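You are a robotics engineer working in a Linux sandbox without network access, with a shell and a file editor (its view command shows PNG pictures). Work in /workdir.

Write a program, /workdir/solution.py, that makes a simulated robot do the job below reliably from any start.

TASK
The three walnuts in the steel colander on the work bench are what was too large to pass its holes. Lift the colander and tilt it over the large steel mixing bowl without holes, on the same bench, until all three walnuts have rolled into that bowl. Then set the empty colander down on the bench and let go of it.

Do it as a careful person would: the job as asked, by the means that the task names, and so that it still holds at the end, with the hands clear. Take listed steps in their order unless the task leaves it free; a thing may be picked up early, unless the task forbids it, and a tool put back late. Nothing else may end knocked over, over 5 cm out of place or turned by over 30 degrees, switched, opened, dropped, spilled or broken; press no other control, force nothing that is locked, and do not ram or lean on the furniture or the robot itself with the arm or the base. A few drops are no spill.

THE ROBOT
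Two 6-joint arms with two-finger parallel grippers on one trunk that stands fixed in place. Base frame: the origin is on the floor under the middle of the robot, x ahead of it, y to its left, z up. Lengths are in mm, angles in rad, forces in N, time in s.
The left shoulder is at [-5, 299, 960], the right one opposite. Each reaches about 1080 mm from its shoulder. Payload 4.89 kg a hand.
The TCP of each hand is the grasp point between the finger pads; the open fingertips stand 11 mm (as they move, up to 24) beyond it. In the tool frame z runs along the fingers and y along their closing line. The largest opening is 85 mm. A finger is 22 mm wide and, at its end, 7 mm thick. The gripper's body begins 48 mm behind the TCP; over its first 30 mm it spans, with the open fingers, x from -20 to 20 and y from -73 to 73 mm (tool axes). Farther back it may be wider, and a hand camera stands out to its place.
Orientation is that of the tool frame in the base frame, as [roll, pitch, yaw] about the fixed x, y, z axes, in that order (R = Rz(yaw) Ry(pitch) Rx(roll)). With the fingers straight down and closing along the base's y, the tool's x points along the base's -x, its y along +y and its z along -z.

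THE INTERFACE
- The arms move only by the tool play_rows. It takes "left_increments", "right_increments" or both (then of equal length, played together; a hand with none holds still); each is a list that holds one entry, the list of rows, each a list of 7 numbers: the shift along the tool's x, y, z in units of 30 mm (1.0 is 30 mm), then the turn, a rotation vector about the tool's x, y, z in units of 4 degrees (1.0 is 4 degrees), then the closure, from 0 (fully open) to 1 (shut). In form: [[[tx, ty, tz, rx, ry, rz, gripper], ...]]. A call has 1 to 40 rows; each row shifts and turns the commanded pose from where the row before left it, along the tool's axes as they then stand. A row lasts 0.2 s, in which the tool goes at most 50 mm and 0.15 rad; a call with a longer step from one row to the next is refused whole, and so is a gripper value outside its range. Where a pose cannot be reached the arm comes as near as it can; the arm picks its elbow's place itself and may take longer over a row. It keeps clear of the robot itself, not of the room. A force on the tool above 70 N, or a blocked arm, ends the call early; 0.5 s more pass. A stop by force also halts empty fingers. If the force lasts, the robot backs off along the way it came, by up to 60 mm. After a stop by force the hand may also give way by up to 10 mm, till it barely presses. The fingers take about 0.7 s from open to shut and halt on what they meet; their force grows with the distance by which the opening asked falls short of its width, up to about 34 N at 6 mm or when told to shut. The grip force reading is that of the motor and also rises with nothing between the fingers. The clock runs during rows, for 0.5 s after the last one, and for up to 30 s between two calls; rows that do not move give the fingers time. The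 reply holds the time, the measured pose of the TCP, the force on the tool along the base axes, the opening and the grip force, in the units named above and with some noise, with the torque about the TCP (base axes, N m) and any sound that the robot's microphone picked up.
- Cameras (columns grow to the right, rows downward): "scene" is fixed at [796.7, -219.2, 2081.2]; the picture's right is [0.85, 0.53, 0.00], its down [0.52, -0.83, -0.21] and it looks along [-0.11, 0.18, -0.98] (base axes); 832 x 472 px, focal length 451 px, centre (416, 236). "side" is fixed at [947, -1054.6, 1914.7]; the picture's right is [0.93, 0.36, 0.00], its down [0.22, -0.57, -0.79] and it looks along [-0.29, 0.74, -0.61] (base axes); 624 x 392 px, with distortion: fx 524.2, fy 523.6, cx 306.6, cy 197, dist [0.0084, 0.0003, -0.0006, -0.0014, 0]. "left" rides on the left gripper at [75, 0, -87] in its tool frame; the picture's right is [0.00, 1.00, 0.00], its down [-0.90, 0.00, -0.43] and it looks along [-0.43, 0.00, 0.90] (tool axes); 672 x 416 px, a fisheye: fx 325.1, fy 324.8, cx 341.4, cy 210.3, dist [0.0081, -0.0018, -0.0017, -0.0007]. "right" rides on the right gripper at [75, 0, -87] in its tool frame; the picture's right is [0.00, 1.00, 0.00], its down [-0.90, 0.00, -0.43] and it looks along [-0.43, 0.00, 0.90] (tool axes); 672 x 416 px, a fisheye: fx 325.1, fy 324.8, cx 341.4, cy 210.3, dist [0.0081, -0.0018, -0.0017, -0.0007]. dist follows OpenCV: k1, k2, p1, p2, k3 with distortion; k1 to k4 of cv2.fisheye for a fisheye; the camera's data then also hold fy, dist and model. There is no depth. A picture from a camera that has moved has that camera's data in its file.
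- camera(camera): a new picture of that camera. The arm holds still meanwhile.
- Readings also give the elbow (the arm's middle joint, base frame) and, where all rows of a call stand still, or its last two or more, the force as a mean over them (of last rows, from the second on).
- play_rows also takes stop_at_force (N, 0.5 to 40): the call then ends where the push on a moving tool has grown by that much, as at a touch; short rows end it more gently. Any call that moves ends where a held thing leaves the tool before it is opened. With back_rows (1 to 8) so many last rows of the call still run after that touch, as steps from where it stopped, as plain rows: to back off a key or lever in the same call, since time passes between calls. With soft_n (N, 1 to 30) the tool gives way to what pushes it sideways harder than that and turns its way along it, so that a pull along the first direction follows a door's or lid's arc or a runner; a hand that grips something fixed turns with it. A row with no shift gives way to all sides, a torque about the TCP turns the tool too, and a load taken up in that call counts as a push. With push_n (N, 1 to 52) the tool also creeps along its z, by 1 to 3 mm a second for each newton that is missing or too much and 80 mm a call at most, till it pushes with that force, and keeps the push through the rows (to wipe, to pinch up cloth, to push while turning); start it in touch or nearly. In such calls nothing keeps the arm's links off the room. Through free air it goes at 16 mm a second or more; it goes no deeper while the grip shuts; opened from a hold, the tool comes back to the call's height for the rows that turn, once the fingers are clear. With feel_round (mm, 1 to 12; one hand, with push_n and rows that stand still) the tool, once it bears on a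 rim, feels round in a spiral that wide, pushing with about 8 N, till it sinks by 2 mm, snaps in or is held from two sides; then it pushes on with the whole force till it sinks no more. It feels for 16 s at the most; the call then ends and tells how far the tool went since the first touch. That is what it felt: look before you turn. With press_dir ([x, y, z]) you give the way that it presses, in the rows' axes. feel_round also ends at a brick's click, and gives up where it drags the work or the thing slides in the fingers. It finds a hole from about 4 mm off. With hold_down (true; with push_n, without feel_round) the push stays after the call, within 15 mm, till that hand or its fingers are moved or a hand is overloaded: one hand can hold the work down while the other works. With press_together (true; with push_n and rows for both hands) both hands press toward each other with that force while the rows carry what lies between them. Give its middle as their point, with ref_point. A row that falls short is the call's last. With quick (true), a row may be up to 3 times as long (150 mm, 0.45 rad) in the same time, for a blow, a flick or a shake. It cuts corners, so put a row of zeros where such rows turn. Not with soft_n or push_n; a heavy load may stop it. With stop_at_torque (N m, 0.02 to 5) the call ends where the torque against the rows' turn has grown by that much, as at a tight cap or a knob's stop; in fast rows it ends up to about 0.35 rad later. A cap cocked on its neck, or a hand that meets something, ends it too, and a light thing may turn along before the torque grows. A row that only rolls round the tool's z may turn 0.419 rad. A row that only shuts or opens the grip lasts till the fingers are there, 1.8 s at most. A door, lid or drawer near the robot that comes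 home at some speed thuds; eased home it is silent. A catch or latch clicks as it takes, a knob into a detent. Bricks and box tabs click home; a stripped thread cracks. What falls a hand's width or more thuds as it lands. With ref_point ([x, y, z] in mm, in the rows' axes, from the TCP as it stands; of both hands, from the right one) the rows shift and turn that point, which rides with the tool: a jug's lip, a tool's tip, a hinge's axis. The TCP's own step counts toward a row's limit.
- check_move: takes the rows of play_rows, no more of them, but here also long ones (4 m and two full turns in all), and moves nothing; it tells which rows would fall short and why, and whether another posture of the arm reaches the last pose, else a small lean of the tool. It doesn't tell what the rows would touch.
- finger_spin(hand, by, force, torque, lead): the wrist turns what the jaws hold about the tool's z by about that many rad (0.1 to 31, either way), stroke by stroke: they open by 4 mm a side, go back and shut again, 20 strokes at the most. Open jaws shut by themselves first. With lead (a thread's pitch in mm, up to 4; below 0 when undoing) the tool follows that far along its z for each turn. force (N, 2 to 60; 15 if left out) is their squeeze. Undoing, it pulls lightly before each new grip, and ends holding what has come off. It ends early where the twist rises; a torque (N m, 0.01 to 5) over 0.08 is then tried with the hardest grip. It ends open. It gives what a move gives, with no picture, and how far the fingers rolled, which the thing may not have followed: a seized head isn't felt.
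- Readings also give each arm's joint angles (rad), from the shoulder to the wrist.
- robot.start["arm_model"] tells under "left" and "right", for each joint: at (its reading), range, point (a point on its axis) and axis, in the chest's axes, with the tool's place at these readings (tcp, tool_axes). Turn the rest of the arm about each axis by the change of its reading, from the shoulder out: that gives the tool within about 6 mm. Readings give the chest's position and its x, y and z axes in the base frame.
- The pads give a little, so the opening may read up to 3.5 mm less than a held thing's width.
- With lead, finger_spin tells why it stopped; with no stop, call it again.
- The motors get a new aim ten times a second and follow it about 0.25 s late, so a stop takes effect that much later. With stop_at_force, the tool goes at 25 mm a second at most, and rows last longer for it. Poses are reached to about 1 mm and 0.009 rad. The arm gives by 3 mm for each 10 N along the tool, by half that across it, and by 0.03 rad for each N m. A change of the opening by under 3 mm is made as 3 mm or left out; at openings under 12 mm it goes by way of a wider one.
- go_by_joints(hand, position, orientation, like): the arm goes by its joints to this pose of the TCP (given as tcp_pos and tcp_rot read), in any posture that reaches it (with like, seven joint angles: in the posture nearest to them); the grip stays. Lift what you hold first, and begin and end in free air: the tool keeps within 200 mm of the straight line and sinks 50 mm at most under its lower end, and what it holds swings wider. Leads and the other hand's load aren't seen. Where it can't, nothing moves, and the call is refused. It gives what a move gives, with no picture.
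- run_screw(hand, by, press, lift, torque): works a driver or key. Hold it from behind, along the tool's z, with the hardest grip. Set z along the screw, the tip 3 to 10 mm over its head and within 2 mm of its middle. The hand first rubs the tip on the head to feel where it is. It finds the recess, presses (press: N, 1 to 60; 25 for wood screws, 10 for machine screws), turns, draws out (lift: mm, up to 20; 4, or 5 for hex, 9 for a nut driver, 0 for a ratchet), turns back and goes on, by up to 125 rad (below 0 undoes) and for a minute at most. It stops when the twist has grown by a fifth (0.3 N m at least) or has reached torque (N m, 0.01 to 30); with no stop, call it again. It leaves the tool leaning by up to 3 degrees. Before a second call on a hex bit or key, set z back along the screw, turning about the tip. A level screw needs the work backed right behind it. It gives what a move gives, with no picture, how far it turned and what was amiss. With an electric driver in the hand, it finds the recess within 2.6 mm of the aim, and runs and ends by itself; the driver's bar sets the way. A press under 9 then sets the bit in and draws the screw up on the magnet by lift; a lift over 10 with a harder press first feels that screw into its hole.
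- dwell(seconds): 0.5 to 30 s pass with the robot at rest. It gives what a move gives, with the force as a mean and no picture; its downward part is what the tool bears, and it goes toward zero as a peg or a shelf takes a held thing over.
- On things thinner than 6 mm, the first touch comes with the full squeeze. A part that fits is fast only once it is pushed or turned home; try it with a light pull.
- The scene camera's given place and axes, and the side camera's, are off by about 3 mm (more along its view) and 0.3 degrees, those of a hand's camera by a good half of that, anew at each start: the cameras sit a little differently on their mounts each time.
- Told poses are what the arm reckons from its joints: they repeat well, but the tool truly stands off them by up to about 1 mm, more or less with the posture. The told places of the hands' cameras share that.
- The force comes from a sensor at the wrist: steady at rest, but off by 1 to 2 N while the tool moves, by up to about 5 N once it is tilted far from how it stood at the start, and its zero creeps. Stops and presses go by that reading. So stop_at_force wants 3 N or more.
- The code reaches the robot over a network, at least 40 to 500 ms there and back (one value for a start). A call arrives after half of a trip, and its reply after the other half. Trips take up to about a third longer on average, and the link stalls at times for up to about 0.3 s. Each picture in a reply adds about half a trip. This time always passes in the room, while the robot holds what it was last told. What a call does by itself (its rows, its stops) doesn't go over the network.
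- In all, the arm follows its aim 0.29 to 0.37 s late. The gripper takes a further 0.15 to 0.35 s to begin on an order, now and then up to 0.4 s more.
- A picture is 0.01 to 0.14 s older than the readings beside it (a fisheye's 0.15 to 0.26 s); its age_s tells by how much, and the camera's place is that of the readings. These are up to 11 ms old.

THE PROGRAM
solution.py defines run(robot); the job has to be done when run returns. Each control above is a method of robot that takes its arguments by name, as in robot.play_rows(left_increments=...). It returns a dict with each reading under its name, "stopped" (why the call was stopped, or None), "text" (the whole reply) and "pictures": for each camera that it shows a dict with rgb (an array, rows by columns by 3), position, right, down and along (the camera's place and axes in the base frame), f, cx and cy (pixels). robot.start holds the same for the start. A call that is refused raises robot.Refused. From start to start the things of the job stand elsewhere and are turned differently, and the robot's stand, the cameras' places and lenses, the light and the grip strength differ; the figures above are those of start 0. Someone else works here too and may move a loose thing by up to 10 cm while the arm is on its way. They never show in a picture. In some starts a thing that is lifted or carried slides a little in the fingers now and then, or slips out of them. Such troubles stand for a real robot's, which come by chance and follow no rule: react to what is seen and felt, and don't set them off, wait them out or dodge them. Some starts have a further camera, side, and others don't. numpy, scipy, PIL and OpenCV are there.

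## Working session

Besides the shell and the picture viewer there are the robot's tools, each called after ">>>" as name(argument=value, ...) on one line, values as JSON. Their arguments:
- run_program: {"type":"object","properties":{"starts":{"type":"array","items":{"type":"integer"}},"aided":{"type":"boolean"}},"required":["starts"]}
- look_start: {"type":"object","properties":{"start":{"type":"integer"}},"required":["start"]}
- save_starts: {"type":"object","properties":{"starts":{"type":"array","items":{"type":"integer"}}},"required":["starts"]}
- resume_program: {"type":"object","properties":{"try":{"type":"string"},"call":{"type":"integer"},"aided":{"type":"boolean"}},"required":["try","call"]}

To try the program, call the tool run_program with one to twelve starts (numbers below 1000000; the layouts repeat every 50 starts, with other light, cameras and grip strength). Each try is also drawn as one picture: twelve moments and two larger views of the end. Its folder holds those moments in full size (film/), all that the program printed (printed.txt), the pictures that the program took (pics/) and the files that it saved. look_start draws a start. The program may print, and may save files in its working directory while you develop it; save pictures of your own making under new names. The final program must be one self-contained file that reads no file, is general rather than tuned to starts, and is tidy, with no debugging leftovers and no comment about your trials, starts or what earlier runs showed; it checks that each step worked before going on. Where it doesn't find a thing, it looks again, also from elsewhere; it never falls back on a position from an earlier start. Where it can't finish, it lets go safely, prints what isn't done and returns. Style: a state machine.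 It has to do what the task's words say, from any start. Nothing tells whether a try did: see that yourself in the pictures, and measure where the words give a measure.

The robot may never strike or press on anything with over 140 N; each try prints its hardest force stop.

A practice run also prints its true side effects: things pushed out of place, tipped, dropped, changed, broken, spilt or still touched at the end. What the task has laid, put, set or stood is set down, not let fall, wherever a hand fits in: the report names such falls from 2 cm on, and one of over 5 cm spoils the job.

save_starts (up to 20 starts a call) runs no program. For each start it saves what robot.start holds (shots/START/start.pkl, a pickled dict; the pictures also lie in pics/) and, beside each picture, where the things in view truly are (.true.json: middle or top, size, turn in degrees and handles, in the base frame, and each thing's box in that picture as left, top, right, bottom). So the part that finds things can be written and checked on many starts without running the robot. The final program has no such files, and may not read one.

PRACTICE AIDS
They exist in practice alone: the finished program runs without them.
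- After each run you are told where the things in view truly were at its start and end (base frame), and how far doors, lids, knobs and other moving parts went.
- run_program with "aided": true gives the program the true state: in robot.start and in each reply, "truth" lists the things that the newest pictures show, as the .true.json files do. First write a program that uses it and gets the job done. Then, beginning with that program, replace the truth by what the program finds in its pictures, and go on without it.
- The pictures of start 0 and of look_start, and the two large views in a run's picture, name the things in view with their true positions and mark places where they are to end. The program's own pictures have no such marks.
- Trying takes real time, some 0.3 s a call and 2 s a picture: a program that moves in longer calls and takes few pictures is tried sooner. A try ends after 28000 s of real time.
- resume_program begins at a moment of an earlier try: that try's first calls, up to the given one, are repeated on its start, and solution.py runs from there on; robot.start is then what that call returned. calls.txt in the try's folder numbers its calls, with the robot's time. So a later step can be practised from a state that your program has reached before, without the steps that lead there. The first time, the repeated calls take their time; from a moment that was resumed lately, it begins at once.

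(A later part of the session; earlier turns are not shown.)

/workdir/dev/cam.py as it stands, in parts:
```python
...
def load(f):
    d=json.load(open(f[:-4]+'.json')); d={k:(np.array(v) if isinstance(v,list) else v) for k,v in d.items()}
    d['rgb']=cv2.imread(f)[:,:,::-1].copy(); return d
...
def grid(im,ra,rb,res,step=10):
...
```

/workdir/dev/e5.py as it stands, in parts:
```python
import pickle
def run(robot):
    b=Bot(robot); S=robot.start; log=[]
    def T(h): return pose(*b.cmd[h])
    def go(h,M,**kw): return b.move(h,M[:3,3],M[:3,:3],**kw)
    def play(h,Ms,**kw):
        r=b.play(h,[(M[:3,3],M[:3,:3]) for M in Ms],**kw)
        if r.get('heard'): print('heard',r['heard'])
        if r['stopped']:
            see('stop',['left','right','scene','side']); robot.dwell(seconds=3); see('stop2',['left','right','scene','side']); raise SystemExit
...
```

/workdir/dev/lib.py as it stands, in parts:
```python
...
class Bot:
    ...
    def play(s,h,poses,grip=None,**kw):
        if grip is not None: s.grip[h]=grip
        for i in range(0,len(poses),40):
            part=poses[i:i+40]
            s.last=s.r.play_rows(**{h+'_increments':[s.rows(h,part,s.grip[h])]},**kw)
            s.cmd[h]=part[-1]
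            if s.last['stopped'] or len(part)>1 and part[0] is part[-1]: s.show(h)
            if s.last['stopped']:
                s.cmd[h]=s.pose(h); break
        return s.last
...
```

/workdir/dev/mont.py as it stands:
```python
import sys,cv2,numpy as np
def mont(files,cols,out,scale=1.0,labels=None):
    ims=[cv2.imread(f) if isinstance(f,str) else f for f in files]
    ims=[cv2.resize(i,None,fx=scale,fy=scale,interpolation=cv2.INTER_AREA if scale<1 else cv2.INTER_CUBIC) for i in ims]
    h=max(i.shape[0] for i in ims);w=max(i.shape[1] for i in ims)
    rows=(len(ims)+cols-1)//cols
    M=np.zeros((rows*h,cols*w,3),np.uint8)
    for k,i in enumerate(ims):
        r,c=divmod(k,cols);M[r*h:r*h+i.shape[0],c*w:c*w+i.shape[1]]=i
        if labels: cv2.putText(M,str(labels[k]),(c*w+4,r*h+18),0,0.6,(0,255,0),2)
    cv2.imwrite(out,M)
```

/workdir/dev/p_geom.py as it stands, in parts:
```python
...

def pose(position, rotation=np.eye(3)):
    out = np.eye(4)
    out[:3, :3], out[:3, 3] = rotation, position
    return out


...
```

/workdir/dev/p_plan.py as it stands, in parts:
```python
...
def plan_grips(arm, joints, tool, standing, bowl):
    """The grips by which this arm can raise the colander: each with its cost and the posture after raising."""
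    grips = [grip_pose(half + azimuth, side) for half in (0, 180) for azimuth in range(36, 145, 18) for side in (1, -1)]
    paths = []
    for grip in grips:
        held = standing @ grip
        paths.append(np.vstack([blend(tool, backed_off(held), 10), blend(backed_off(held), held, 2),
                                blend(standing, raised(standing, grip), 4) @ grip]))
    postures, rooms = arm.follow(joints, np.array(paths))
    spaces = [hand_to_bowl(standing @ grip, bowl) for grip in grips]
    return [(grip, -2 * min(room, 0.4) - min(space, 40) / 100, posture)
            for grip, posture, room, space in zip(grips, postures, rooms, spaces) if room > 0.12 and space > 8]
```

>>> run_program(starts=[1,2,3,4,5,6,7,8], aided=true)

```text
start 1: the program crashed; ended at 0 s after 1 calls; force stops 0; side effects: none; picture: runs/008_start1/film.png
truly, at the start (base frame, mm): colander middle [730.0, -150.0, 972.0], turned 0.0 degrees; mixer bowl middle [706.0, 135.0, 985.0], turned 73.0 degrees; walnut middle [754.0, -136.0, 945.0], turned -90.0 degrees; walnut middle [698.0, -137.0, 944.0], turned -88.0 degrees; walnut middle [734.0, -175.0, 945.0], turned -87.0 degrees
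truly, at the end (base frame, mm): colander middle [730.0, -150.0, 972.0], turned 0.0 degrees; mixer bowl middle [706.0, 135.0, 985.0], turned 73.0 degrees; walnut middle [754.0, -136.0, 945.0], turned -90.0 degrees; walnut middle [698.0, -137.0, 944.0], turned -88.0 degrees; walnut middle [734.0, -175.0, 945.0], turned -87.0 degrees
Traceback (most recent call last):
  File "solution.py", line 330, in run
    try: main()
         ~~~~^^
  File "solution.py", line 295, in main
    st,bowl=see('start',['scene'])
            ~~~^^^^^^^^^^^^^^^^^^^
  File "solution.py", line 292, in see
    print(tag,r['t'],c['centre'],c['yaw'],c['tilt'],'inhand',(np.linalg.inv(pose(*b.pose('left')))@[*c['centre'],1])[:3].round(),w['centre'],w['yaw'])
              ~^^^^^
KeyError: 't'

start 2: the program crashed; ended at 0 s after 1 calls; force stops 0; side effects: none; picture: runs/008_start2/film.png
truly, at the start (base frame, mm): colander middle [680.0, -150.0, 972.0], turned 0.0 degrees; mixer bowl middle [680.0, 147.0, 985.0], turned -102.0 degrees; walnut middle [704.0, -136.0, 945.0], turned -90.0 degrees; walnut middle [648.0, -137.0, 944.0], turned -88.0 degrees; walnut middle [684.0, -175.0, 945.0], turned -87.0 degrees
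truly, at the end (base frame, mm): colander middle [680.0, -150.0, 972.0], turned 0.0 degrees; mixer bowl middle [680.0, 147.0, 985.0], turned -102.0 degrees; walnut middle [704.0, -136.0, 945.0], turned -90.0 degrees; walnut middle [648.0, -137.0, 944.0], turned -88.0 degrees; walnut middle [684.0, -175.0, 945.0], turned -87.0 degrees
Traceback (most recent call last):
  File "solution.py", line 330, in run
    try: main()
         ~~~~^^
  File "solution.py", line 295, in main
    st,bowl=see('start',['scene'])
            ~~~^^^^^^^^^^^^^^^^^^^
  File "solution.py", line 292, in see
    print(tag,r['t'],c['centre'],c['yaw'],c['tilt'],'inhand',(np.linalg.inv(pose(*b.pose('left')))@[*c['centre'],1])[:3].round(),w['centre'],w['yaw'])
              ~^^^^^
KeyError: 't'

start 3: the program crashed; ended at 0 s after 1 calls; force stops 0; side effects: none; picture: runs/008_start3/film.png
truly, at the start (base frame, mm): colander middle [730.0, -150.0, 972.0], turned 0.0 degrees; mixer bowl middle [694.0, 157.0, 985.0], turned -1.0 degrees; walnut middle [754.0, -135.0, 945.0], turned -90.0 degrees; walnut middle [698.0, -137.0, 944.0], turned -88.0 degrees; walnut middle [734.0, -175.0, 945.0], turned -87.0 degrees
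truly, at the end (base frame, mm): colander middle [730.0, -150.0, 972.0], turned 0.0 degrees; mixer bowl middle [694.0, 157.0, 985.0], turned -1.0 degrees; walnut middle [754.0, -135.0, 945.0], turned -90.0 degrees; walnut middle [698.0, -137.0, 944.0], turned -88.0 degrees; walnut middle [734.0, -175.0, 945.0], turned -87.0 degrees
Traceback (most recent call last):
  File "solution.py", line 330, in run
    try: main()
         ~~~~^^
  File "solution.py", line 295, in main
    st,bowl=see('start',['scene'])
            ~~~^^^^^^^^^^^^^^^^^^^
  File "solution.py", line 292, in see
    print(tag,r['t'],c['centre'],c['yaw'],c['tilt'],'inhand',(np.linalg.inv(pose(*b.pose('left')))@[*c['centre'],1])[:3].round(),w['centre'],w['yaw'])
              ~^^^^^
KeyError: 't'

start 4: the program crashed; ended at 0 s after 1 calls; force stops 0; side effects: none; picture: runs/008_start4/film.png
truly, at the start (base frame, mm): colander middle [730.0, -250.0, 972.0], turned 0.0 degrees; mixer bowl middle [685.0, 215.0, 985.0], turned 89.0 degrees; walnut middle [754.0, -235.0, 945.0], turned -90.0 degrees; walnut middle [698.0, -237.0, 944.0], turned -88.0 degrees; walnut middle [734.0, -275.0, 945.0], turned -87.0 degrees
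truly, at the end (base frame, mm): colander middle [730.0, -250.0, 972.0], turned 0.0 degrees; mixer bowl middle [685.0, 215.0, 985.0], turned 89.0 degrees; walnut middle [754.0, -235.0, 945.0], turned -90.0 degrees; walnut middle [698.0, -237.0, 944.0], turned -88.0 degrees; walnut middle [734.0, -275.0, 945.0], turned -87.0 degrees
Traceback (most recent call last):
  File "solution.py", line 330, in run
    try: main()
         ~~~~^^
  File "solution.py", line 295, in main
    st,bowl=see('start',['scene'])
            ~~~^^^^^^^^^^^^^^^^^^^
  File "solution.py", line 292, in see
    print(tag,r['t'],c['centre'],c['yaw'],c['tilt'],'inhand',(np.linalg.inv(pose(*b.pose('left')))@[*c['centre'],1])[:3].round(),w['centre'],w['yaw'])
              ~^^^^^
KeyError: 't'

start 5: the program crashed; ended at 0 s after 1 calls; force stops 0; side effects: none; picture: runs/008_start5/film.png
truly, at the start (base frame, mm): colander middle [730.0, -200.0, 972.0], turned 0.0 degrees; mixer bowl middle [706.0, 166.0, 985.0], turned 79.0 degrees; walnut middle [754.0, -186.0, 945.0], turned -90.0 degrees; walnut middle [698.0, -187.0, 944.0], turned -88.0 degrees; walnut middle [734.0, -225.0, 945.0], turned -87.0 degrees
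truly, at the end (base frame, mm): colander middle [730.0, -200.0, 972.0], turned 0.0 degrees; mixer bowl middle [706.0, 166.0, 985.0], turned 79.0 degrees; walnut middle [754.0, -186.0, 945.0], turned -90.0 degrees; walnut middle [698.0, -187.0, 944.0], turned -88.0 degrees; walnut middle [734.0, -225.0, 945.0], turned -87.0 degrees
Traceback (most recent call last):
  File "solution.py", line 330, in run
    try: main()
         ~~~~^^
  File "solution.py", line 295, in main
    st,bowl=see('start',['scene'])
            ~~~^^^^^^^^^^^^^^^^^^^
  File "solution.py", line 292, in see
    print(tag,r['t'],c['centre'],c['yaw'],c['tilt'],'inhand',(np.linalg.inv(pose(*b.pose('left')))@[*c['centre'],1])[:3].round(),w['centre'],w['yaw'])
              ~^^^^^
KeyError: 't'

start 6: the program crashed; ended at 0 s after 1 calls; force stops 0; side effects: none; picture: runs/008_start6/film.png
truly, at the start (base frame, mm): colander middle [780.0, -200.0, 972.0], turned 0.0 degrees; mixer bowl middle [754.0, 79.0, 985.0], turned 158.0 degrees; walnut middle [804.0, -186.0, 945.0], turned -90.0 degrees; walnut middle [748.0, -187.0, 944.0], turned -88.0 degrees; walnut middle [784.0, -225.0, 945.0], turned -87.0 degrees
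truly, at the end (base frame, mm): colander middle [780.0, -200.0, 972.0], turned 0.0 degrees; mixer bowl middle [754.0, 79.0, 985.0], turned 158.0 degrees; walnut middle [804.0, -186.0, 945.0], turned -90.0 degrees; walnut middle [748.0, -187.0, 944.0], turned -88.0 degrees; walnut middle [784.0, -225.0, 945.0], turned -87.0 degrees
Traceback (most recent call last):
  File "solution.py", line 330, in run
    try: main()
         ~~~~^^
  File "solution.py", line 295, in main
    st,bowl=see('start',['scene'])
            ~~~^^^^^^^^^^^^^^^^^^^
  File "solution.py", line 292, in see
    print(tag,r['t'],c['centre'],c['yaw'],c['tilt'],'inhand',(np.linalg.inv(pose(*b.pose('left')))@[*c['centre'],1])[:3].round(),w['centre'],w['yaw'])
              ~^^^^^
KeyError: 't'

start 7: the program crashed; ended at 0 s after 1 calls; force stops 0; side effects: none; picture: runs/008_start7/film.png
truly, at the start (base frame, mm): colander middle [730.0, -200.0, 972.0], turned 0.0 degrees; mixer bowl middle [727.0, 164.0, 985.0], turned 93.0 degrees; walnut middle [754.0, -186.0, 945.0], turned -90.0 degrees; walnut middle [698.0, -187.0, 944.0], turned -88.0 degrees; walnut middle [734.0, -225.0, 945.0], turned -87.0 degrees
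truly, at the end (base frame, mm): colander middle [730.0, -200.0, 972.0], turned 0.0 degrees; mixer bowl middle [727.0, 164.0, 985.0], turned 93.0 degrees; walnut middle [754.0, -186.0, 945.0], turned -90.0 degrees; walnut middle [698.0, -187.0, 944.0], turned -88.0 degrees; walnut middle [734.0, -225.0, 945.0], turned -87.0 degrees
Traceback (most recent call last):
  File "solution.py", line 330, in run
    try: main()
         ~~~~^^
  File "solution.py", line 295, in main
    st,bowl=see('start',['scene'])
            ~~~^^^^^^^^^^^^^^^^^^^
  File "solution.py", line 292, in see
    print(tag,r['t'],c['centre'],c['yaw'],c['tilt'],'inhand',(np.linalg.inv(pose(*b.pose('left')))@[*c['centre'],1])[:3].round(),w['centre'],w['yaw'])
              ~^^^^^
KeyError: 't'

start 8: the program crashed; ended at 0 s after 1 calls; force stops 0; side effects: none; picture: runs/008_start8/film.png
truly, at the start (base frame, mm): colander middle [780.0, -150.0, 972.0], turned 0.0 degrees; mixer bowl middle [787.0, 296.0, 985.0], turned -2.0 degrees; walnut middle [804.0, -136.0, 945.0], turned -90.0 degrees; walnut middle [748.0, -137.0, 944.0], turned -88.0 degrees; walnut middle [784.0, -175.0, 945.0], turned -87.0 degrees
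truly, at the end (base frame, mm): colander middle [780.0, -150.0, 972.0], turned 0.0 degrees; mixer bowl middle [787.0, 296.0, 985.0], turned -2.0 degrees; walnut middle [804.0, -136.0, 945.0], turned -90.0 degrees; walnut middle [748.0, -137.0, 944.0], turned -88.0 degrees; walnut middle [784.0, -175.0, 945.0], turned -87.0 degrees
Traceback (most recent call last):
  File "solution.py", line 330, in run
    try: main()
         ~~~~^^
  File "solution.py", line 295, in main
    st,bowl=see('start',['scene'])
            ~~~^^^^^^^^^^^^^^^^^^^
  File "solution.py", line 292, in see
    print(tag,r['t'],c['centre'],c['yaw'],c['tilt'],'inhand',(np.linalg.inv(pose(*b.pose('left')))@[*c['centre'],1])[:3].round(),w['centre'],w['yaw'])
              ~^^^^^
KeyError: 't'
```

```bash
cd /workdir/dev; sed -i "s/r\['t'\]/b.last['t']/" e5.py; sed -i "s/if s.last\['stopped'\] or len(part)>1 and part\[0\] is part\[-1\]: s.show(h)/if s.last['stopped']: s.show(h)/" lib.py; cat lib.py p_geom.py p_plan.py e5.py > ../solution.py; rm -rf ../runs/008*
```

```text
(no output)
```

>>> run_program(starts=[1], aided=true)

```text
start 1: the program ran to its end; ended at 62 s after 36 calls; force stops 0; side effects: none; picture: runs/009_start1/film.png
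truly, at the start (base frame, mm): colander middle [730.0, -150.0, 972.0], turned 0.0 degrees; mixer bowl middle [706.0, 135.0, 985.0], turned 73.0 degrees; walnut middle [754.0, -136.0, 945.0], turned -90.0 degrees; walnut middle [698.0, -137.0, 944.0], turned -88.0 degrees; walnut middle [734.0, -175.0, 945.0], turned -87.0 degrees
truly, at the end (base frame, mm): colander middle [725.0, -156.0, 972.0], turned -5.0 degrees; mixer bowl middle [706.0, 135.0, 985.0], turned 73.0 degrees; walnut middle [728.0, 103.0, 931.0], turned -46.0 degrees; walnut middle [672.0, 120.0, 929.0], turned 171.0 degrees; walnut middle [702.0, 135.0, 930.0], turned -137.0 degrees; batter jug middle [934.0, 158.0, 970.0], turned -80.0 degrees; waffle iron switch middle [1019.0, 126.0, 932.0], slid to 0.0 (shut 0.0, open 12.0); milk jug middle [946.0, -112.0, 965.0], turned -100.0 degrees; egg middle [927.0, 382.0, 941.0], turned -89.0 degrees; egg middle [981.0, 382.0, 941.0], turned -89.0 degrees; egg middle [927.0, 433.0, 942.0], turned -89.0 degrees; egg tray middle [959.0, 430.0, 921.0], turned -90.0 degrees; egg middle [981.0, 433.0, 942.0], turned -90.0 degrees; waffle iron lid middle [1154.0, 140.0, 981.0], turned to -0.0 degrees (shut 0.0, open 100.0)
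truly, parts that move: waffle iron switch slides from 0 (shut) to 12 (open) mm: 0 at the start, 0 to 0 on the way, 0 at the end; waffle iron lid turns from 0 (shut) to 100 (open) degrees: -0 at the start, -0 to -0 on the way, -0 at the end; egg boiler switch slides from 0 (shut) to 12 (open) mm: 0 at the start, 0 to 0 on the way, 0 at the end; egg boiler lid turns from 0 (shut) to 105 (open) degrees: -0 at the start, -0 to -0 on the way, -0 at the end
start 0.0 [730.0, -150.0, 972.0] 0.0 0 inhand [-366. -285.  387.] [706.0, 135.0, 985.0] 73.0
plan 144.0 -56.000000000000014 -157.172832185163
pre 7.6 [730.0, -150.0, 972.0] 0.0 0 inhand [ -1. -94. 154.] [706.0, 135.0, 985.0] 73.0
down 11.2 [730.0, -150.0, 972.0] 0.0 0 inhand [ -0. -93.  64.] [706.0, 135.0, 985.0] 73.0
raised 18.8 [743.0, -170.0, 1162.0] -4.0 21 inhand [  9. -93.  66.] [706.0, 135.0, 985.0] 73.0
ready 26.3 [846.0, 202.0, 1169.0] -96.0 50 inhand [  9. -93.  66.] [706.0, 135.0, 985.0] 73.0
heard thud, thud
poured 36.8 [759.0, 166.0, 1214.0] -56.0 105 inhand [  9. -93.  66.] [706.0, 135.0, 985.0] 73.0
back 46.6 [742.0, -171.0, 1161.0] -5.0 20 inhand [  8. -94.  66.] [706.0, 135.0, 985.0] 73.0
off 56.3 [725.0, -156.0, 972.0] -5.0 0 inhand [  7. -94. 154.] [706.0, 135.0, 985.0] 73.0
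inspect 61.1 [725.0, -156.0, 972.0] -5.0 0 inhand [  28. -291.  198.] [706.0, 135.0, 985.0] 73.0
```

```bash
cd /workdir/dev; sed -i "s/range(36, 145, 18)/range(30, 151, 20)/" p_plan.py; sed -i "s/^def run(robot):/import sys\ndef run(robot):\n    sys.stdout=open('out.txt','w',buffering=1)/" e5.py; cat lib.py p_geom.py p_plan.py e5.py > ../solution.py
```

```text
(no output)
```

>>> run_program(starts=[2,3,4,5,6,7,8], aided=true)

```text
start 2: the program ran to its end; ended at 56 s after 36 calls; force stops 0; side effects: none; picture: runs/010_start2/film.png
truly, at the start (base frame, mm): colander middle [680.0, -150.0, 972.0], turned 0.0 degrees; mixer bowl middle [680.0, 147.0, 985.0], turned -102.0 degrees; walnut middle [704.0, -136.0, 945.0], turned -90.0 degrees; walnut middle [648.0, -137.0, 944.0], turned -88.0 degrees; walnut middle [684.0, -175.0, 945.0], turned -87.0 degrees
truly, at the end (base frame, mm): colander middle [670.0, -157.0, 972.0], turned -4.0 degrees; mixer bowl middle [680.0, 147.0, 985.0], turned -102.0 degrees; walnut middle [709.0, 156.0, 929.0], turned 142.0 degrees; walnut middle [683.0, 192.0, 928.0], turned 153.0 degrees; walnut middle [681.0, 159.0, 929.0], turned -54.0 degrees; batter jug middle [884.0, 158.0, 970.0], turned -80.0 degrees; waffle iron switch middle [969.0, 126.0, 932.0], slid to 0.0 (shut 0.0, open 12.0); egg middle [877.0, 382.0, 941.0], turned -89.0 degrees; milk jug middle [896.0, -112.0, 965.0], turned -100.0 degrees; egg middle [931.0, 382.0, 941.0], turned -89.0 degrees; egg middle [877.0, 433.0, 942.0], turned -89.0 degrees; egg middle [931.0, 433.0, 942.0], turned -90.0 degrees; waffle iron lid middle [1104.0, 140.0, 981.0], turned to -0.0 degrees (shut 0.0, open 100.0); egg tray middle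 [909.0, 430.0, 921.0], turned -90.0 degrees; egg middle [877.0, 487.0, 941.0], turned -89.0 degrees; waffle iron middle [1104.0, 140.0, 937.0], turned -90.0 degrees
truly, parts that move: waffle iron switch slides from 0 (shut) to 12 (open) mm: 0 at the start, 0 to 0 on the way, 0 at the end; egg boiler switch slides from 0 (shut) to 12 (open) mm: 0 at the start, 0 to 0 on the way, 0 at the end; egg boiler lid turns from 0 (shut) to 105 (open) degrees: -0 at the start, -0 to -0 on the way, -0 at the end; waffle iron lid turns from 0 (shut) to 100 (open) degrees: -0 at the start, -0 to -0 on the way, -0 at the end

start 3: the program ran to its end; ended at 56 s after 36 calls; force stops 0; side effects: none; picture: runs/010_start3/film.png
truly, at the start (base frame, mm): colander middle [730.0, -150.0, 972.0], turned 0.0 degrees; mixer bowl middle [694.0, 157.0, 985.0], turned -1.0 degrees; walnut middle [754.0, -135.0, 945.0], turned -90.0 degrees; walnut middle [698.0, -137.0, 944.0], turned -88.0 degrees; walnut middle [734.0, -175.0, 945.0], turned -87.0 degrees
truly, at the end (base frame, mm): colander middle [728.0, -150.0, 972.0], turned 0.0 degrees; mixer bowl middle [694.0, 157.0, 985.0], turned -1.0 degrees; walnut middle [645.0, 168.0, 935.0], turned 162.0 degrees; walnut middle [670.0, 188.0, 930.0], turned -17.0 degrees; walnut middle [662.0, 136.0, 931.0], turned 1.0 degrees; batter jug middle [934.0, 158.0, 970.0], turned -80.0 degrees; waffle iron switch middle [1019.0, 126.0, 932.0], slid to 0.0 (shut 0.0, open 12.0); egg middle [927.0, 382.0, 941.0], turned -89.0 degrees; milk jug middle [946.0, -112.0, 965.0], turned -100.0 degrees; egg middle [981.0, 382.0, 941.0], turned -89.0 degrees; egg middle [927.0, 433.0, 942.0], turned -89.0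 degrees; egg tray middle [959.0, 430.0, 921.0], turned -90.0 degrees; egg middle [981.0, 433.0, 942.0], turned -90.0 degrees; egg middle [927.0, 487.0, 941.0], turned -89.0 degrees
truly, parts that move: waffle iron switch slides from 0 (shut) to 12 (open) mm: 0 at the start, 0 to 0 on the way, 0 at the end; egg boiler switch slides from 0 (shut) to 12 (open) mm: 0 at the start, 0 to 0 on the way, 0 at the end; egg boiler lid turns from 0 (shut) to 105 (open) degrees: -0 at the start, -0 to -0 on the way, -0 at the end

start 4: the program ran to its end; ended at 54 s after 36 calls; force stops 0; side effects: none; picture: runs/010_start4/film.png
truly, at the start (base frame, mm): colander middle [730.0, -250.0, 972.0], turned 0.0 degrees; mixer bowl middle [685.0, 215.0, 985.0], turned 89.0 degrees; walnut middle [754.0, -235.0, 945.0], turned -90.0 degrees; walnut middle [698.0, -237.0, 944.0], turned -88.0 degrees; walnut middle [734.0, -275.0, 945.0], turned -87.0 degrees
truly, at the end (base frame, mm): colander middle [749.0, -202.0, 972.0], turned -1.0 degrees; mixer bowl middle [685.0, 215.0, 985.0], turned 89.0 degrees; walnut middle [679.0, 177.0, 932.0], turned -38.0 degrees; walnut middle [708.0, 191.0, 930.0], turned 22.0 degrees; walnut middle [686.0, 214.0, 931.0], turned 3.0 degrees; egg middle [927.0, 282.0, 941.0], turned -89.0 degrees; batter jug middle [934.0, 58.0, 970.0], turned -80.0 degrees; egg middle [927.0, 333.0, 942.0], turned -89.0 degrees; egg middle [981.0, 282.0, 941.0], turned -89.0 degrees; egg middle [927.0, 387.0, 941.0], turned -89.0 degrees; egg middle [981.0, 333.0, 942.0], turned -90.0 degrees; egg tray middle [959.0, 330.0, 921.0], turned -90.0 degrees; egg middle [981.0, 387.0, 941.0], turned -90.0 degrees; waffle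 iron switch middle [1019.0, 26.0, 932.0], slid to 0.0 (shut 0.0, open 12.0); egg boiler switch middle [1069.0, 288.0, 930.0], slid to 0.0 (shut 0.0, open 12.0)
truly, parts that move: waffle iron switch slides from 0 (shut) to 12 (open) mm: 0 at the start, 0 to 0 on the way, 0 at the end; top baking drawer slides from 0 (shut) to 430 (open) mm: 0 at the start, 0 to 0 on the way, 0 at the end; frother button slides from 0 (shut) to 3 (open) mm: -0 at the start, -0 to -0 on the way, -0 at the end; egg boiler lid turns from 0 (shut) to 105 (open) degrees: -0 at the start, -0 to -0 on the way, -0 at the end; egg boiler switch slides from 0 (shut) to 12 (open) mm: 0 at the start, 0 to 0 on the way, 0 at the end

start 5: the program ran to its end; ended at 59 s after 36 calls; force stops 0; side effects: none; picture: runs/010_start5/film.png
truly, at the start (base frame, mm): colander middle [730.0, -200.0, 972.0], turned 0.0 degrees; mixer bowl middle [706.0, 166.0, 985.0], turned 79.0 degrees; walnut middle [754.0, -186.0, 945.0], turned -90.0 degrees; walnut middle [698.0, -187.0, 944.0], turned -88.0 degrees; walnut middle [734.0, -225.0, 945.0], turned -87.0 degrees
truly, at the end (base frame, mm): colander middle [726.0, -200.0, 972.0], turned -1.0 degrees; mixer bowl middle [706.0, 166.0, 985.0], turned 79.0 degrees; walnut middle [718.0, 160.0, 930.0], turned 70.0 degrees; walnut middle [725.0, 123.0, 931.0], turned -50.0 degrees; walnut middle [686.0, 148.0, 930.0], turned -117.0 degrees; batter jug middle [934.0, 108.0, 970.0], turned -80.0 degrees; egg middle [927.0, 332.0, 941.0], turned -89.0 degrees; egg middle [927.0, 383.0, 942.0], turned -89.0 degrees; egg middle [981.0, 332.0, 941.0], turned -89.0 degrees; waffle iron switch middle [1019.0, 76.0,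 932.0], slid to 0.0 (shut 0.0, open 12.0); egg middle [981.0, 383.0, 942.0], turned -90.0 degrees; egg tray middle [959.0, 380.0, 921.0], turned -90.0 degrees; egg middle [927.0, 437.0, 941.0], turned -89.0 degrees; egg middle [981.0, 437.0, 941.0], turned -90.0 degrees; milk jug middle [946.0, -162.0, 965.0], turned -100.0 degrees; waffle iron lid middle [1154.0, 90.0, 981.0], turned to -0.0 degrees (shut 0.0, open 100.0)
truly, parts that move: waffle iron switch slides from 0 (shut) to 12 (open) mm: 0 at the start, 0 to 0 on the way, 0 at the end; top baking drawer slides from 0 (shut) to 430 (open) mm: 0 at the start, 0 to 0 on the way, 0 at the end; frother button slides from 0 (shut) to 3 (open) mm: -0 at the start, -0 to -0 on the way, -0 at the end; egg boiler lid turns from 0 (shut) to 105 (open) degrees: -0 at the start, -0 to -0 on the way, -0 at the end; egg boiler switch slides from 0 (shut) to 12 (open) mm: 0 at the start, 0 to 0 on the way, 0 at the end; waffle iron lid turns from 0 (shut) to 100 (open) degrees: -0 at the start, -0 to -0 on the way, -0 at the end

start 6: the program ran to its end; ended at 52 s after 36 calls; force stops 0; side effects: none; picture: runs/010_start6/film.png
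truly, at the start (base frame, mm): colander middle [780.0, -200.0, 972.0], turned 0.0 degrees; mixer bowl middle [754.0, 79.0, 985.0], turned 158.0 degrees; walnut middle [804.0, -186.0, 945.0], turned -90.0 degrees; walnut middle [748.0, -187.0, 944.0], turned -88.0 degrees; walnut middle [784.0, -225.0, 945.0], turned -87.0 degrees
truly, at the end (base frame, mm): colander middle [778.0, -200.0, 972.0], turned 0.0 degrees; mixer bowl middle [754.0, 79.0, 985.0], turned 158.0 degrees; walnut middle [756.0, 102.0, 932.0], turned 41.0 degrees; walnut middle [803.0, 61.0, 930.0], turned 28.0 degrees; walnut middle [781.0, 101.0, 930.0], turned 88.0 degrees; batter jug middle [984.0, 108.0, 970.0], turned -80.0 degrees; milk jug middle [996.0, -162.0, 965.0], turned -100.0 degrees; waffle iron switch middle [1069.0, 76.0, 932.0], slid to 0.0 (shut 0.0, open 12.0); egg middle [977.0, 332.0, 941.0], turned -89.0 degrees; egg middle [1031.0, 332.0, 941.0], turned -89.0 degrees
truly, parts that move: waffle iron switch slides from 0 (shut) to 12 (open) mm: 0 at the start, 0 to 0 on the way, 0 at the end; egg boiler switch slides from 0 (shut) to 12 (open) mm: 0 at the start, 0 to 0 on the way, 0 at the end; egg boiler lid turns from 0 (shut) to 105 (open) degrees: -0 at the start, -0 to -0 on the way, -0 at the end

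start 7: the program ran to its end; ended at 61 s after 36 calls; force stops 0; side effects: none; picture: runs/010_start7/film.png
truly, at the start (base frame, mm): colander middle [730.0, -200.0, 972.0], turned 0.0 degrees; mixer bowl middle [727.0, 164.0, 985.0], turned 93.0 degrees; walnut middle [754.0, -186.0, 945.0], turned -90.0 degrees; walnut middle [698.0, -187.0, 944.0], turned -88.0 degrees; walnut middle [734.0, -225.0, 945.0], turned -87.0 degrees
truly, at the end (base frame, mm): colander middle [729.0, -197.0, 972.0], turned 0.0 degrees; mixer bowl middle [727.0, 164.0, 985.0], turned 93.0 degrees; walnut middle [714.0, 119.0, 931.0], turned 1.0 degrees; walnut middle [745.0, 171.0, 929.0], turned 110.0 degrees; walnut middle [740.0, 137.0, 930.0], turned -139.0 degrees; batter jug middle [934.0, 108.0, 970.0], turned -80.0 degrees; egg middle [927.0, 332.0, 941.0], turned -89.0 degrees; egg middle [981.0, 332.0, 941.0], turned -89.0 degrees; waffle iron switch middle [1019.0, 76.0, 932.0], slid to 0.0 (shut 0.0, open 12.0); egg middle [927.0, 383.0, 942.0], turned -89.0 degrees; egg middle [981.0, 383.0, 942.0], turned -90.0 degrees; egg tray middle [959.0, 380.0, 921.0], turned -90.0 degrees; egg middle [927.0, 437.0, 941.0], turned -89.0 degrees; egg middle [981.0, 437.0, 941.0], turned -90.0 degrees; egg boiler switch middle [1069.0, 338.0, 930.0], slid to 0.0 (shut 0.0, open 12.0); milk jug middle [946.0, -162.0, 965.0], turned -100.0 degrees
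truly, parts that move: waffle iron switch slides from 0 (shut) to 12 (open) mm: 0 at the start, 0 to 0 on the way, 0 at the end; top baking drawer slides from 0 (shut) to 430 (open) mm: 0 at the start, 0 to 0 on the way, 0 at the end; frother button slides from 0 (shut) to 3 (open) mm: -0 at the start, -0 to -0 on the way, -0 at the end; egg boiler switch slides from 0 (shut) to 12 (open) mm: 0 at the start, 0 to 0 on the way, 0 at the end; egg boiler lid turns from 0 (shut) to 105 (open) degrees: -0 at the start, -0 to -0 on the way, -0 at the end

start 8: the program ran to its end; ended at 57 s after 36 calls; force stops 0; side effects: none; picture: runs/010_start8/film.png
truly, at the start (base frame, mm): colander middle [780.0, -150.0, 972.0], turned 0.0 degrees; mixer bowl middle [787.0, 296.0, 985.0], turned -2.0 degrees; walnut middle [804.0, -136.0, 945.0], turned -90.0 degrees; walnut middle [748.0, -137.0, 944.0], turned -88.0 degrees; walnut middle [784.0, -175.0, 945.0], turned -87.0 degrees
truly, at the end (base frame, mm): colander middle [779.0, -148.0, 972.0], turned 0.0 degrees; mixer bowl middle [787.0, 296.0, 985.0], turned -2.0 degrees; walnut middle [780.0, 325.0, 937.0], turned 178.0 degrees; walnut middle [742.0, 285.0, 929.0], turned 179.0 degrees; walnut middle [778.0, 277.0, 929.0], turned -10.0 degrees; egg middle [977.0, 382.0, 941.0], turned -89.0 degrees; batter jug middle [984.0, 158.0, 970.0], turned -80.0 degrees; egg middle [977.0, 433.0, 942.0], turned -89.0 degrees; egg middle [1031.0, 382.0, 941.0], turned -89.0 degrees; egg middle [977.0, 487.0, 941.0], turned -89.0 degrees; egg middle [1031.0, 433.0, 942.0], turned -90.0 degrees; egg tray middle [1009.0, 430.0, 921.0], turned -90.0 degrees; egg middle [1031.0, 487.0,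 941.0], turned -90.0 degrees; waffle iron switch middle [1069.0, 126.0, 932.0], slid to 0.0 (shut 0.0, open 12.0); egg boiler switch middle [1119.0, 388.0, 930.0], slid to 0.0 (shut 0.0, open 12.0); egg boiler lid middle [1225.0, 400.0, 1018.0], turned to -0.0 degrees (shut 0.0, open 105.0)
truly, parts that move: waffle iron switch slides from 0 (shut) to 12 (open) mm: 0 at the start, 0 to 0 on the way, 0 at the end; egg boiler switch slides from 0 (shut) to 12 (open) mm: 0 at the start, 0 to 0 on the way, 0 at the end; egg boiler lid turns from 0 (shut) to 105 (open) degrees: -0 at the start, -0 to -0 on the way, -0 at the end; waffle iron lid turns from 0 (shut) to 100 (open) degrees: -0 at the start, -0 to -0 on the way, -0 at the end
```

```bash
cd /workdir/runs; for d in 010*; do echo $d; sed 's/\.0//g' $d/out.txt | grep -v -E "^(start|inspect|down)"; done
```

```text
010_start2
plan 130 -90 -151.76329741774262
pre 7.1 [680, -150, 972] 0 0 inhand [ -1. -95. 153.] [680, 147, 985] -102
raised 17.1 [693, -165, 1165] 2 21 inhand [ -1. -93.  61.] [680, 147, 985] -102
ready 23.7 [809, 223, 1169] -61 47 inhand [  8. -94.  62.] [680, 147, 985] -102
heard thud, thud
poured 33.1 [727, 179, 1210] -59 102 inhand [  7. -94.  60.] [680, 147, 985] -102
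back 42 [685, -170, 1165] -1 21 inhand [  9. -93.  61.] [680, 147, 985] -102
off 51.5 [670, -157, 972] -4 0 inhand [ 12. -93. 153.] [680, 147, 985] -102
010_start3
plan 150 -70 -151.7632974177426
pre 7.6 [730, -150, 972] 0 0 inhand [ -0. -94. 153.] [694, 157, 985] -1
raised 17.8 [747, -160, 1166] 2 21 inhand [ -0. -94.  61.] [694, 157, 985] -1
ready 24.5 [829, 229, 1175] -76 49 inhand [ -0. -94.  61.] [694, 157, 985] -1
heard thud, thud, thud
poured 33.8 [743, 183, 1215] -57 105 inhand [ -0. -93.  61.] [694, 157, 985] -1
back 43 [746, -161, 1167] 1 21 inhand [  1. -94.  61.] [694, 157, 985] -1
off 51.6 [728, -150, 972] 0 0 inhand [ -0. -91. 154.] [694, 157, 985] -1
010_start4
plan 110 -900000000000001 -151.17283218516297
pre 7.5 [730, -250, 972] 0 0 inhand [  0. -95. 153.] [685, 215, 985] 89
raised 16.9 [736, -269, 1166] 1 21 inhand [  0. -93.  61.] [685, 215, 985] 89
ready 23.3 [818, 290, 1175] -61 49 inhand [  2. -94.  61.] [685, 215, 985] 89
heard thud, thud, thud
poured 32.5 [734, 243, 1216] -61 105 inhand [  1. -94.  61.] [685, 215, 985] 89
back 41.8 [737, -269, 1165] 1 21 inhand [  0. -93.  62.] [685, 215, 985] 89
off 50 [729, -247, 972] 0 0 inhand [ -1. -91. 153.] [685, 215, 985] 89
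010_start5
plan 110 -900000000000001 -151.17283218516297
pre 7.8 [730, -200, 972] 0 0 inhand [ -0. -94. 153.] [706, 166, 985] 79
raised 18.5 [736, -218, 1165] 1 21 inhand [  1. -93.  61.] [706, 166, 985] 79
ready 25.4 [836, 246, 1172] -60 48 inhand [  8. -93.  62.] [706, 166, 985] 79
heard thud, thud
poured 35.3 [753, 200, 1214] -59 103 inhand [  7. -94.  61.] [706, 166, 985] 79
back 44.7 [735, -220, 1163] 0 20 inhand [  2. -92.  63.] [706, 166, 985] 79
off 54.4 [726, -200, 972] -1 0 inhand [  3. -93. 154.] [706, 166, 985] 79
010_start6
plan 150 -70 -151.7632974177426
pre 7.2 [780, -200, 972] 0 0 inhand [ -0. -93. 154.] [754, 79, 985] 158
raised 16.7 [797, -210, 1165] 2 21 inhand [ -0. -92.  63.] [754, 79, 985] 158
ready 22.8 [889, 149, 1174] -76 49 inhand [ -1. -95.  62.] [754, 79, 985] 158
heard thud, thud, thud
poured 31.4 [803, 103, 1215] -57 105 inhand [ -1. -96.  61.] [754, 79, 985] 158
back 39.9 [796, -211, 1165] 1 21 inhand [  1. -92.  63.] [754, 79, 985] 158
off 47.8 [778, -200, 972] 0 0 inhand [ -1. -92. 154.] [754, 79, 985] 158
010_start7
plan 110 -900000000000001 -151.17283218516297
pre 7.8 [730, -200, 972] 0 0 inhand [ -1. -95. 153.] [727, 164, 985] 93
raised 18.9 [737, -218, 1164] 1 21 inhand [ -0. -93.  62.] [727, 164, 985] 93
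ready 26.1 [860, 238, 1174] -61 49 inhand [  0. -95.  61.] [727, 164, 985] 93
heard thud, thud
poured 36.8 [774, 191, 1216] -62 105 inhand [ -0. -94.  60.] [727, 164, 985] 93
back 46.4 [737, -218, 1165] 1 20 inhand [  0. -93.  62.] [727, 164, 985] 93
off 55.6 [729, -197, 972] 0 0 inhand [  0. -92. 154.] [727, 164, 985] 93
010_start8
plan 130 -90 -131.76329741774262
pre 7.6 [780, -150, 972] 0 0 inhand [  0. -94. 154.] [787, 296, 985] -2
raised 18.1 [792, -164, 1165] 2 21 inhand [  0. -93.  61.] [787, 296, 985] -2
ready 24.8 [886, 413, 1173] -42 49 inhand [  3. -92.  62.] [787, 296, 985] -2
heard thud, thud, thud
poured 34.4 [823, 342, 1213] -42 105 inhand [  3. -93.  62.] [787, 296, 985] -2
back 43.5 [792, -164, 1165] 2 21 inhand [ -0. -92.  61.] [787, 296, 985] -2
off 52.3 [779, -148, 972] 0 0 inhand [  0. -91. 154.] [787, 296, 985] -2
```

```bash
cd /workdir/dev; python3 -c "
from mont import *
import pickle
L=[];N=[]
for s in (2,4,6,8):
    log=pickle.load(open(f'../runs/010_start{s}/log.pkl','rb'))
    for e in log:
        if (e['tag'],e['cam']) in (('pre','left'),('down','left'),('ready','right'),('inspect','left')):
            L.append(e['pic']['rgb'][:,:,::-1]);N.append(f\"{s} {e['tag']}\")
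mont(L,4,'m1.png',0.72,N)
"
```

```text
(no output)
```

View /workdir/dev/m1.png

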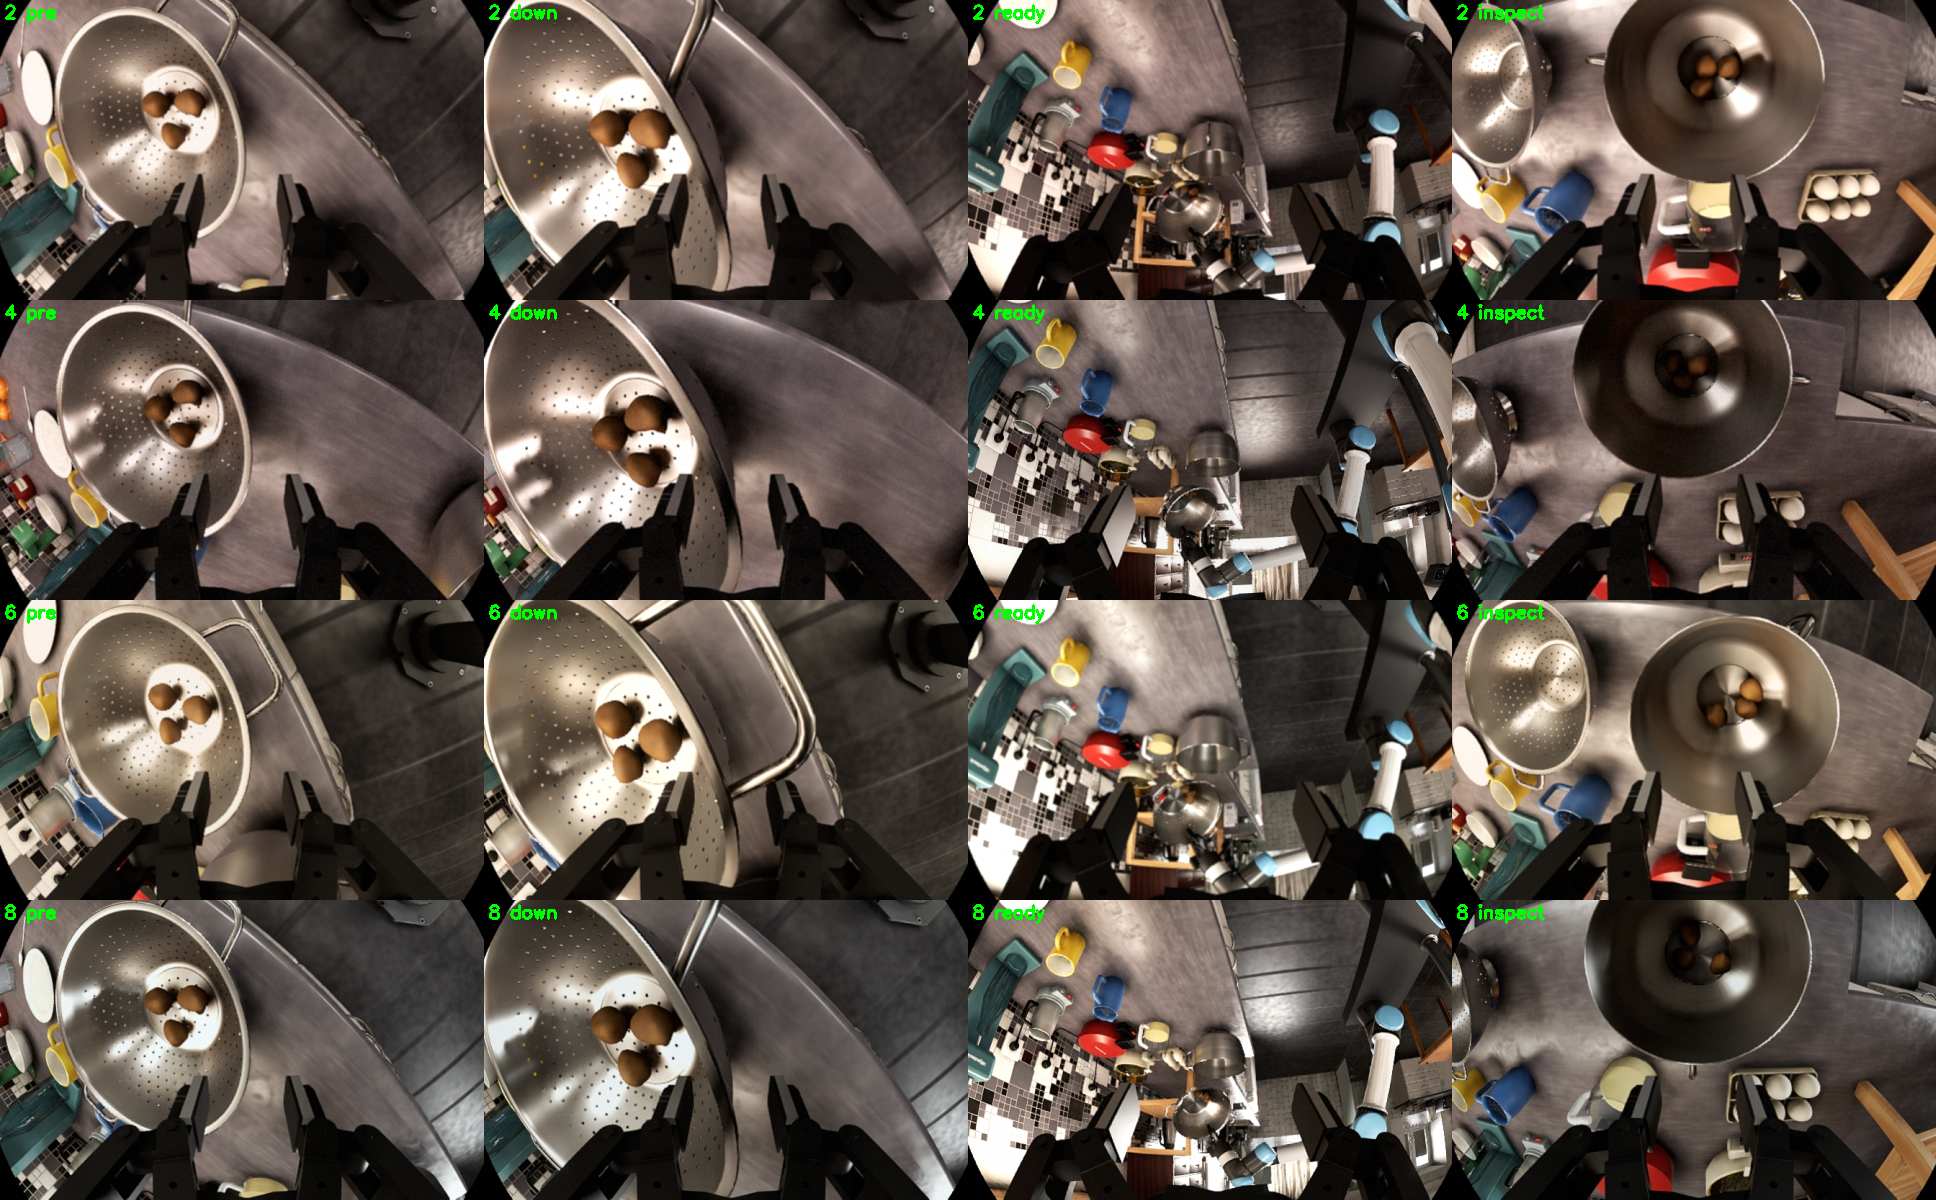

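```bash
cd /workdir/dev; cat > p_see.py <<'E'
# ---------------------------------------------------------------- vision

def project(picture, points):
    """Pixels of base-frame points as complex numbers (column + 1j * row)."""
    offset = points - picture["position"]
    x, y, z = (offset @ picture[axis] for axis in ("right", "down", "along"))
    k = picture.get("dist")
    if picture.get("model") == "fisheye":
        radius = np.hypot(x, y) + 1e-9
        angle = np.minimum(np.arctan2(radius, z), 1.6)
        scale = angle * np.polyval([*k[::-1], 1], angle ** 2) / radius
        u, v = x * scale, y * scale
    else:
        u, v = x / np.maximum(z, 1), y / np.maximum(z, 1)
        if k is not None:
            u, v = np.clip(u, -2, 2), np.clip(v, -2, 2)
            r2 = np.minimum(u * u + v * v, 1.5)
            scale = np.polyval([k[4], k[1], k[0], 1], r2)
            u, v = (u * scale + 2 * k[2] * u * v + k[3] * (r2 + 2 * u * u),
                    v * scale + 2 * k[3] * u * v + k[2] * (r2 + 2 * v * v))
    return picture["cx"] + picture["f"] * u + 1j * (picture["cy"] + picture.get("fy", picture["f"]) * v)


def sample(image, pixels):
    return cv2.remap(image, pixels.real.astype(np.float32), pixels.imag.astype(np.float32), cv2.INTER_LINEAR)


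def in_view(picture, pixels):
    rows, columns = picture["rgb"].shape[:2]
    return (pixels.real > 1) & (pixels.real < columns - 2) & (pixels.imag > 1) & (pixels.imag < rows - 2)


def lightness(picture, blur):
    return cv2.GaussianBlur(np.sqrt(picture["rgb"].astype(np.float32) + 4), (0, 0), blur)


def edge_field(image):
    """Cosine and sine of twice each edge's normal angle, fading to zero where there is no clear edge."""
    gx, gy = (cv2.Scharr(image, cv2.CV_32F, *order, scale=1 / 32) for order in ((1, 0), (0, 1)))
    strength = (gx * gx + gy * gy).mean(2) + EPS ** 2
    return np.dstack([(gx * gx - gy * gy).mean(2), (2 * gx * gy).mean(2)]) / strength[..., None]
EPS=0.3

class TopView:
    """The edges of several pictures, laid onto one level plane around a point."""

    STEP = 2.0

    def __init__(self, pictures, middle, half_size):
        x, y = (np.arange(-half, half + 1, self.STEP) for half in half_size)
        self.grid = middle + np.dstack([*np.meshgrid(x, y), np.zeros((len(y), len(x)))])
        self.fields = []
        for picture in pictures:
            pixels = project(picture, self.grid)
            seen = cv2.erode(in_view(picture, pixels).astype(np.uint8), np.ones((3, 3), np.uint8))
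            pixels_per_step = self.STEP * picture["f"] / np.linalg.norm(middle - picture["position"])
            image = sample(lightness(picture, max(0.5, 0.4 * pixels_per_step)), pixels)
            self.fields.append(edge_field(image) * seen[..., None])

    def circle_scores(self, radius):
        """For each picture and each middle, the share of a circle that runs along edges."""
        reach = int(radius / self.STEP) + 8
        x, y = np.meshgrid(*[np.arange(-reach, reach + 1) * self.STEP] * 2)
        off = np.hypot(x, y) - radius
        band, beside = np.exp(-0.5 * (off / 2) ** 2), np.exp(-0.5 * ((np.abs(off) - 10) / 2) ** 2)
        weight = band / band.sum() - beside / beside.sum()
        double = 2 * np.arctan2(y, x)
        return np.array([cv2.filter2D(field[..., 0], -1, weight * np.cos(double), borderType=cv2.BORDER_CONSTANT)
                         + cv2.filter2D(field[..., 1], -1, weight * np.sin(double), borderType=cv2.BORDER_CONSTANT)
                         for field in self.fields])


E
cat > t_see.py <<'E'
exec(open('p_geom.py').read());exec(open('p_see.py').read())
import pickle,time,json,sys
np.set_printoptions(precision=2,suppress=True,linewidth=170)
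for name,R,H in(('colander',115.5,124),('mixer bowl',99,149)):
  rows=[]
  for i in range(40):
    S=pickle.load(open(f'../shots/{i}/start.pkl','rb'));T=json.load(open(f'../shots/{i}/pics/000_scene.true.json'))['things']
    c=np.array([x for x in T if x['name']==name][0]['centre'])
    v=TopView([S['pictures'][k] for k in('scene','side','left','right')],np.array([800,0,910.+H]),(450,800))
    sc=v.circle_scores(R); near=np.linalg.norm(v.grid[...,:2]-c[:2],axis=2)<30
    row=[]
    for s in sc:
        k=np.unravel_index(np.argmax(np.where(near,s,-9)),s.shape)
        row+=[s[k],s[~near].max(),*(v.grid[k]-c)[:2]]
    rows.append(row)
  rows=np.array(rows);print(name);print(rows.min(0));print(np.median(rows,0));print(rows.max(0))
E
time python3 t_see.py
```

```text
colander
[  0.48   0.16 -10.    -8.     0.28   0.16  -8.   -10.     0.13   0.18 -14.     0.     0.23   0.16 -10.    -6.  ]
[ 0.57  0.22  0.   -2.    0.42  0.2   0.    0.    0.27  0.22 -4.    4.    0.39  0.19 -2.   -2.  ]
[ 0.66  0.29  8.   10.    0.57  0.3   4.   10.    0.36  0.28  0.   12.    0.49  0.27  6.    4.  ]
mixer bowl
[  0.47   0.19 -28.   -22.     0.28   0.19 -23.   -28.     0.28   0.18 -25.   -24.     0.08   0.17 -21.   -28.  ]
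[ 0.56  0.25 -1.5   0.    0.52  0.22 -3.   -1.    0.54  0.22 -3.   -2.    0.19  0.21  0.5  -2.5 ]
[ 0.72  0.6  24.   23.    0.74  0.32 23.   21.    0.71  0.3  21.   21.    0.42  0.25 23.   21.  ]
real	0m17.707s
user	0m17.723s
sys	0m0.630s
```

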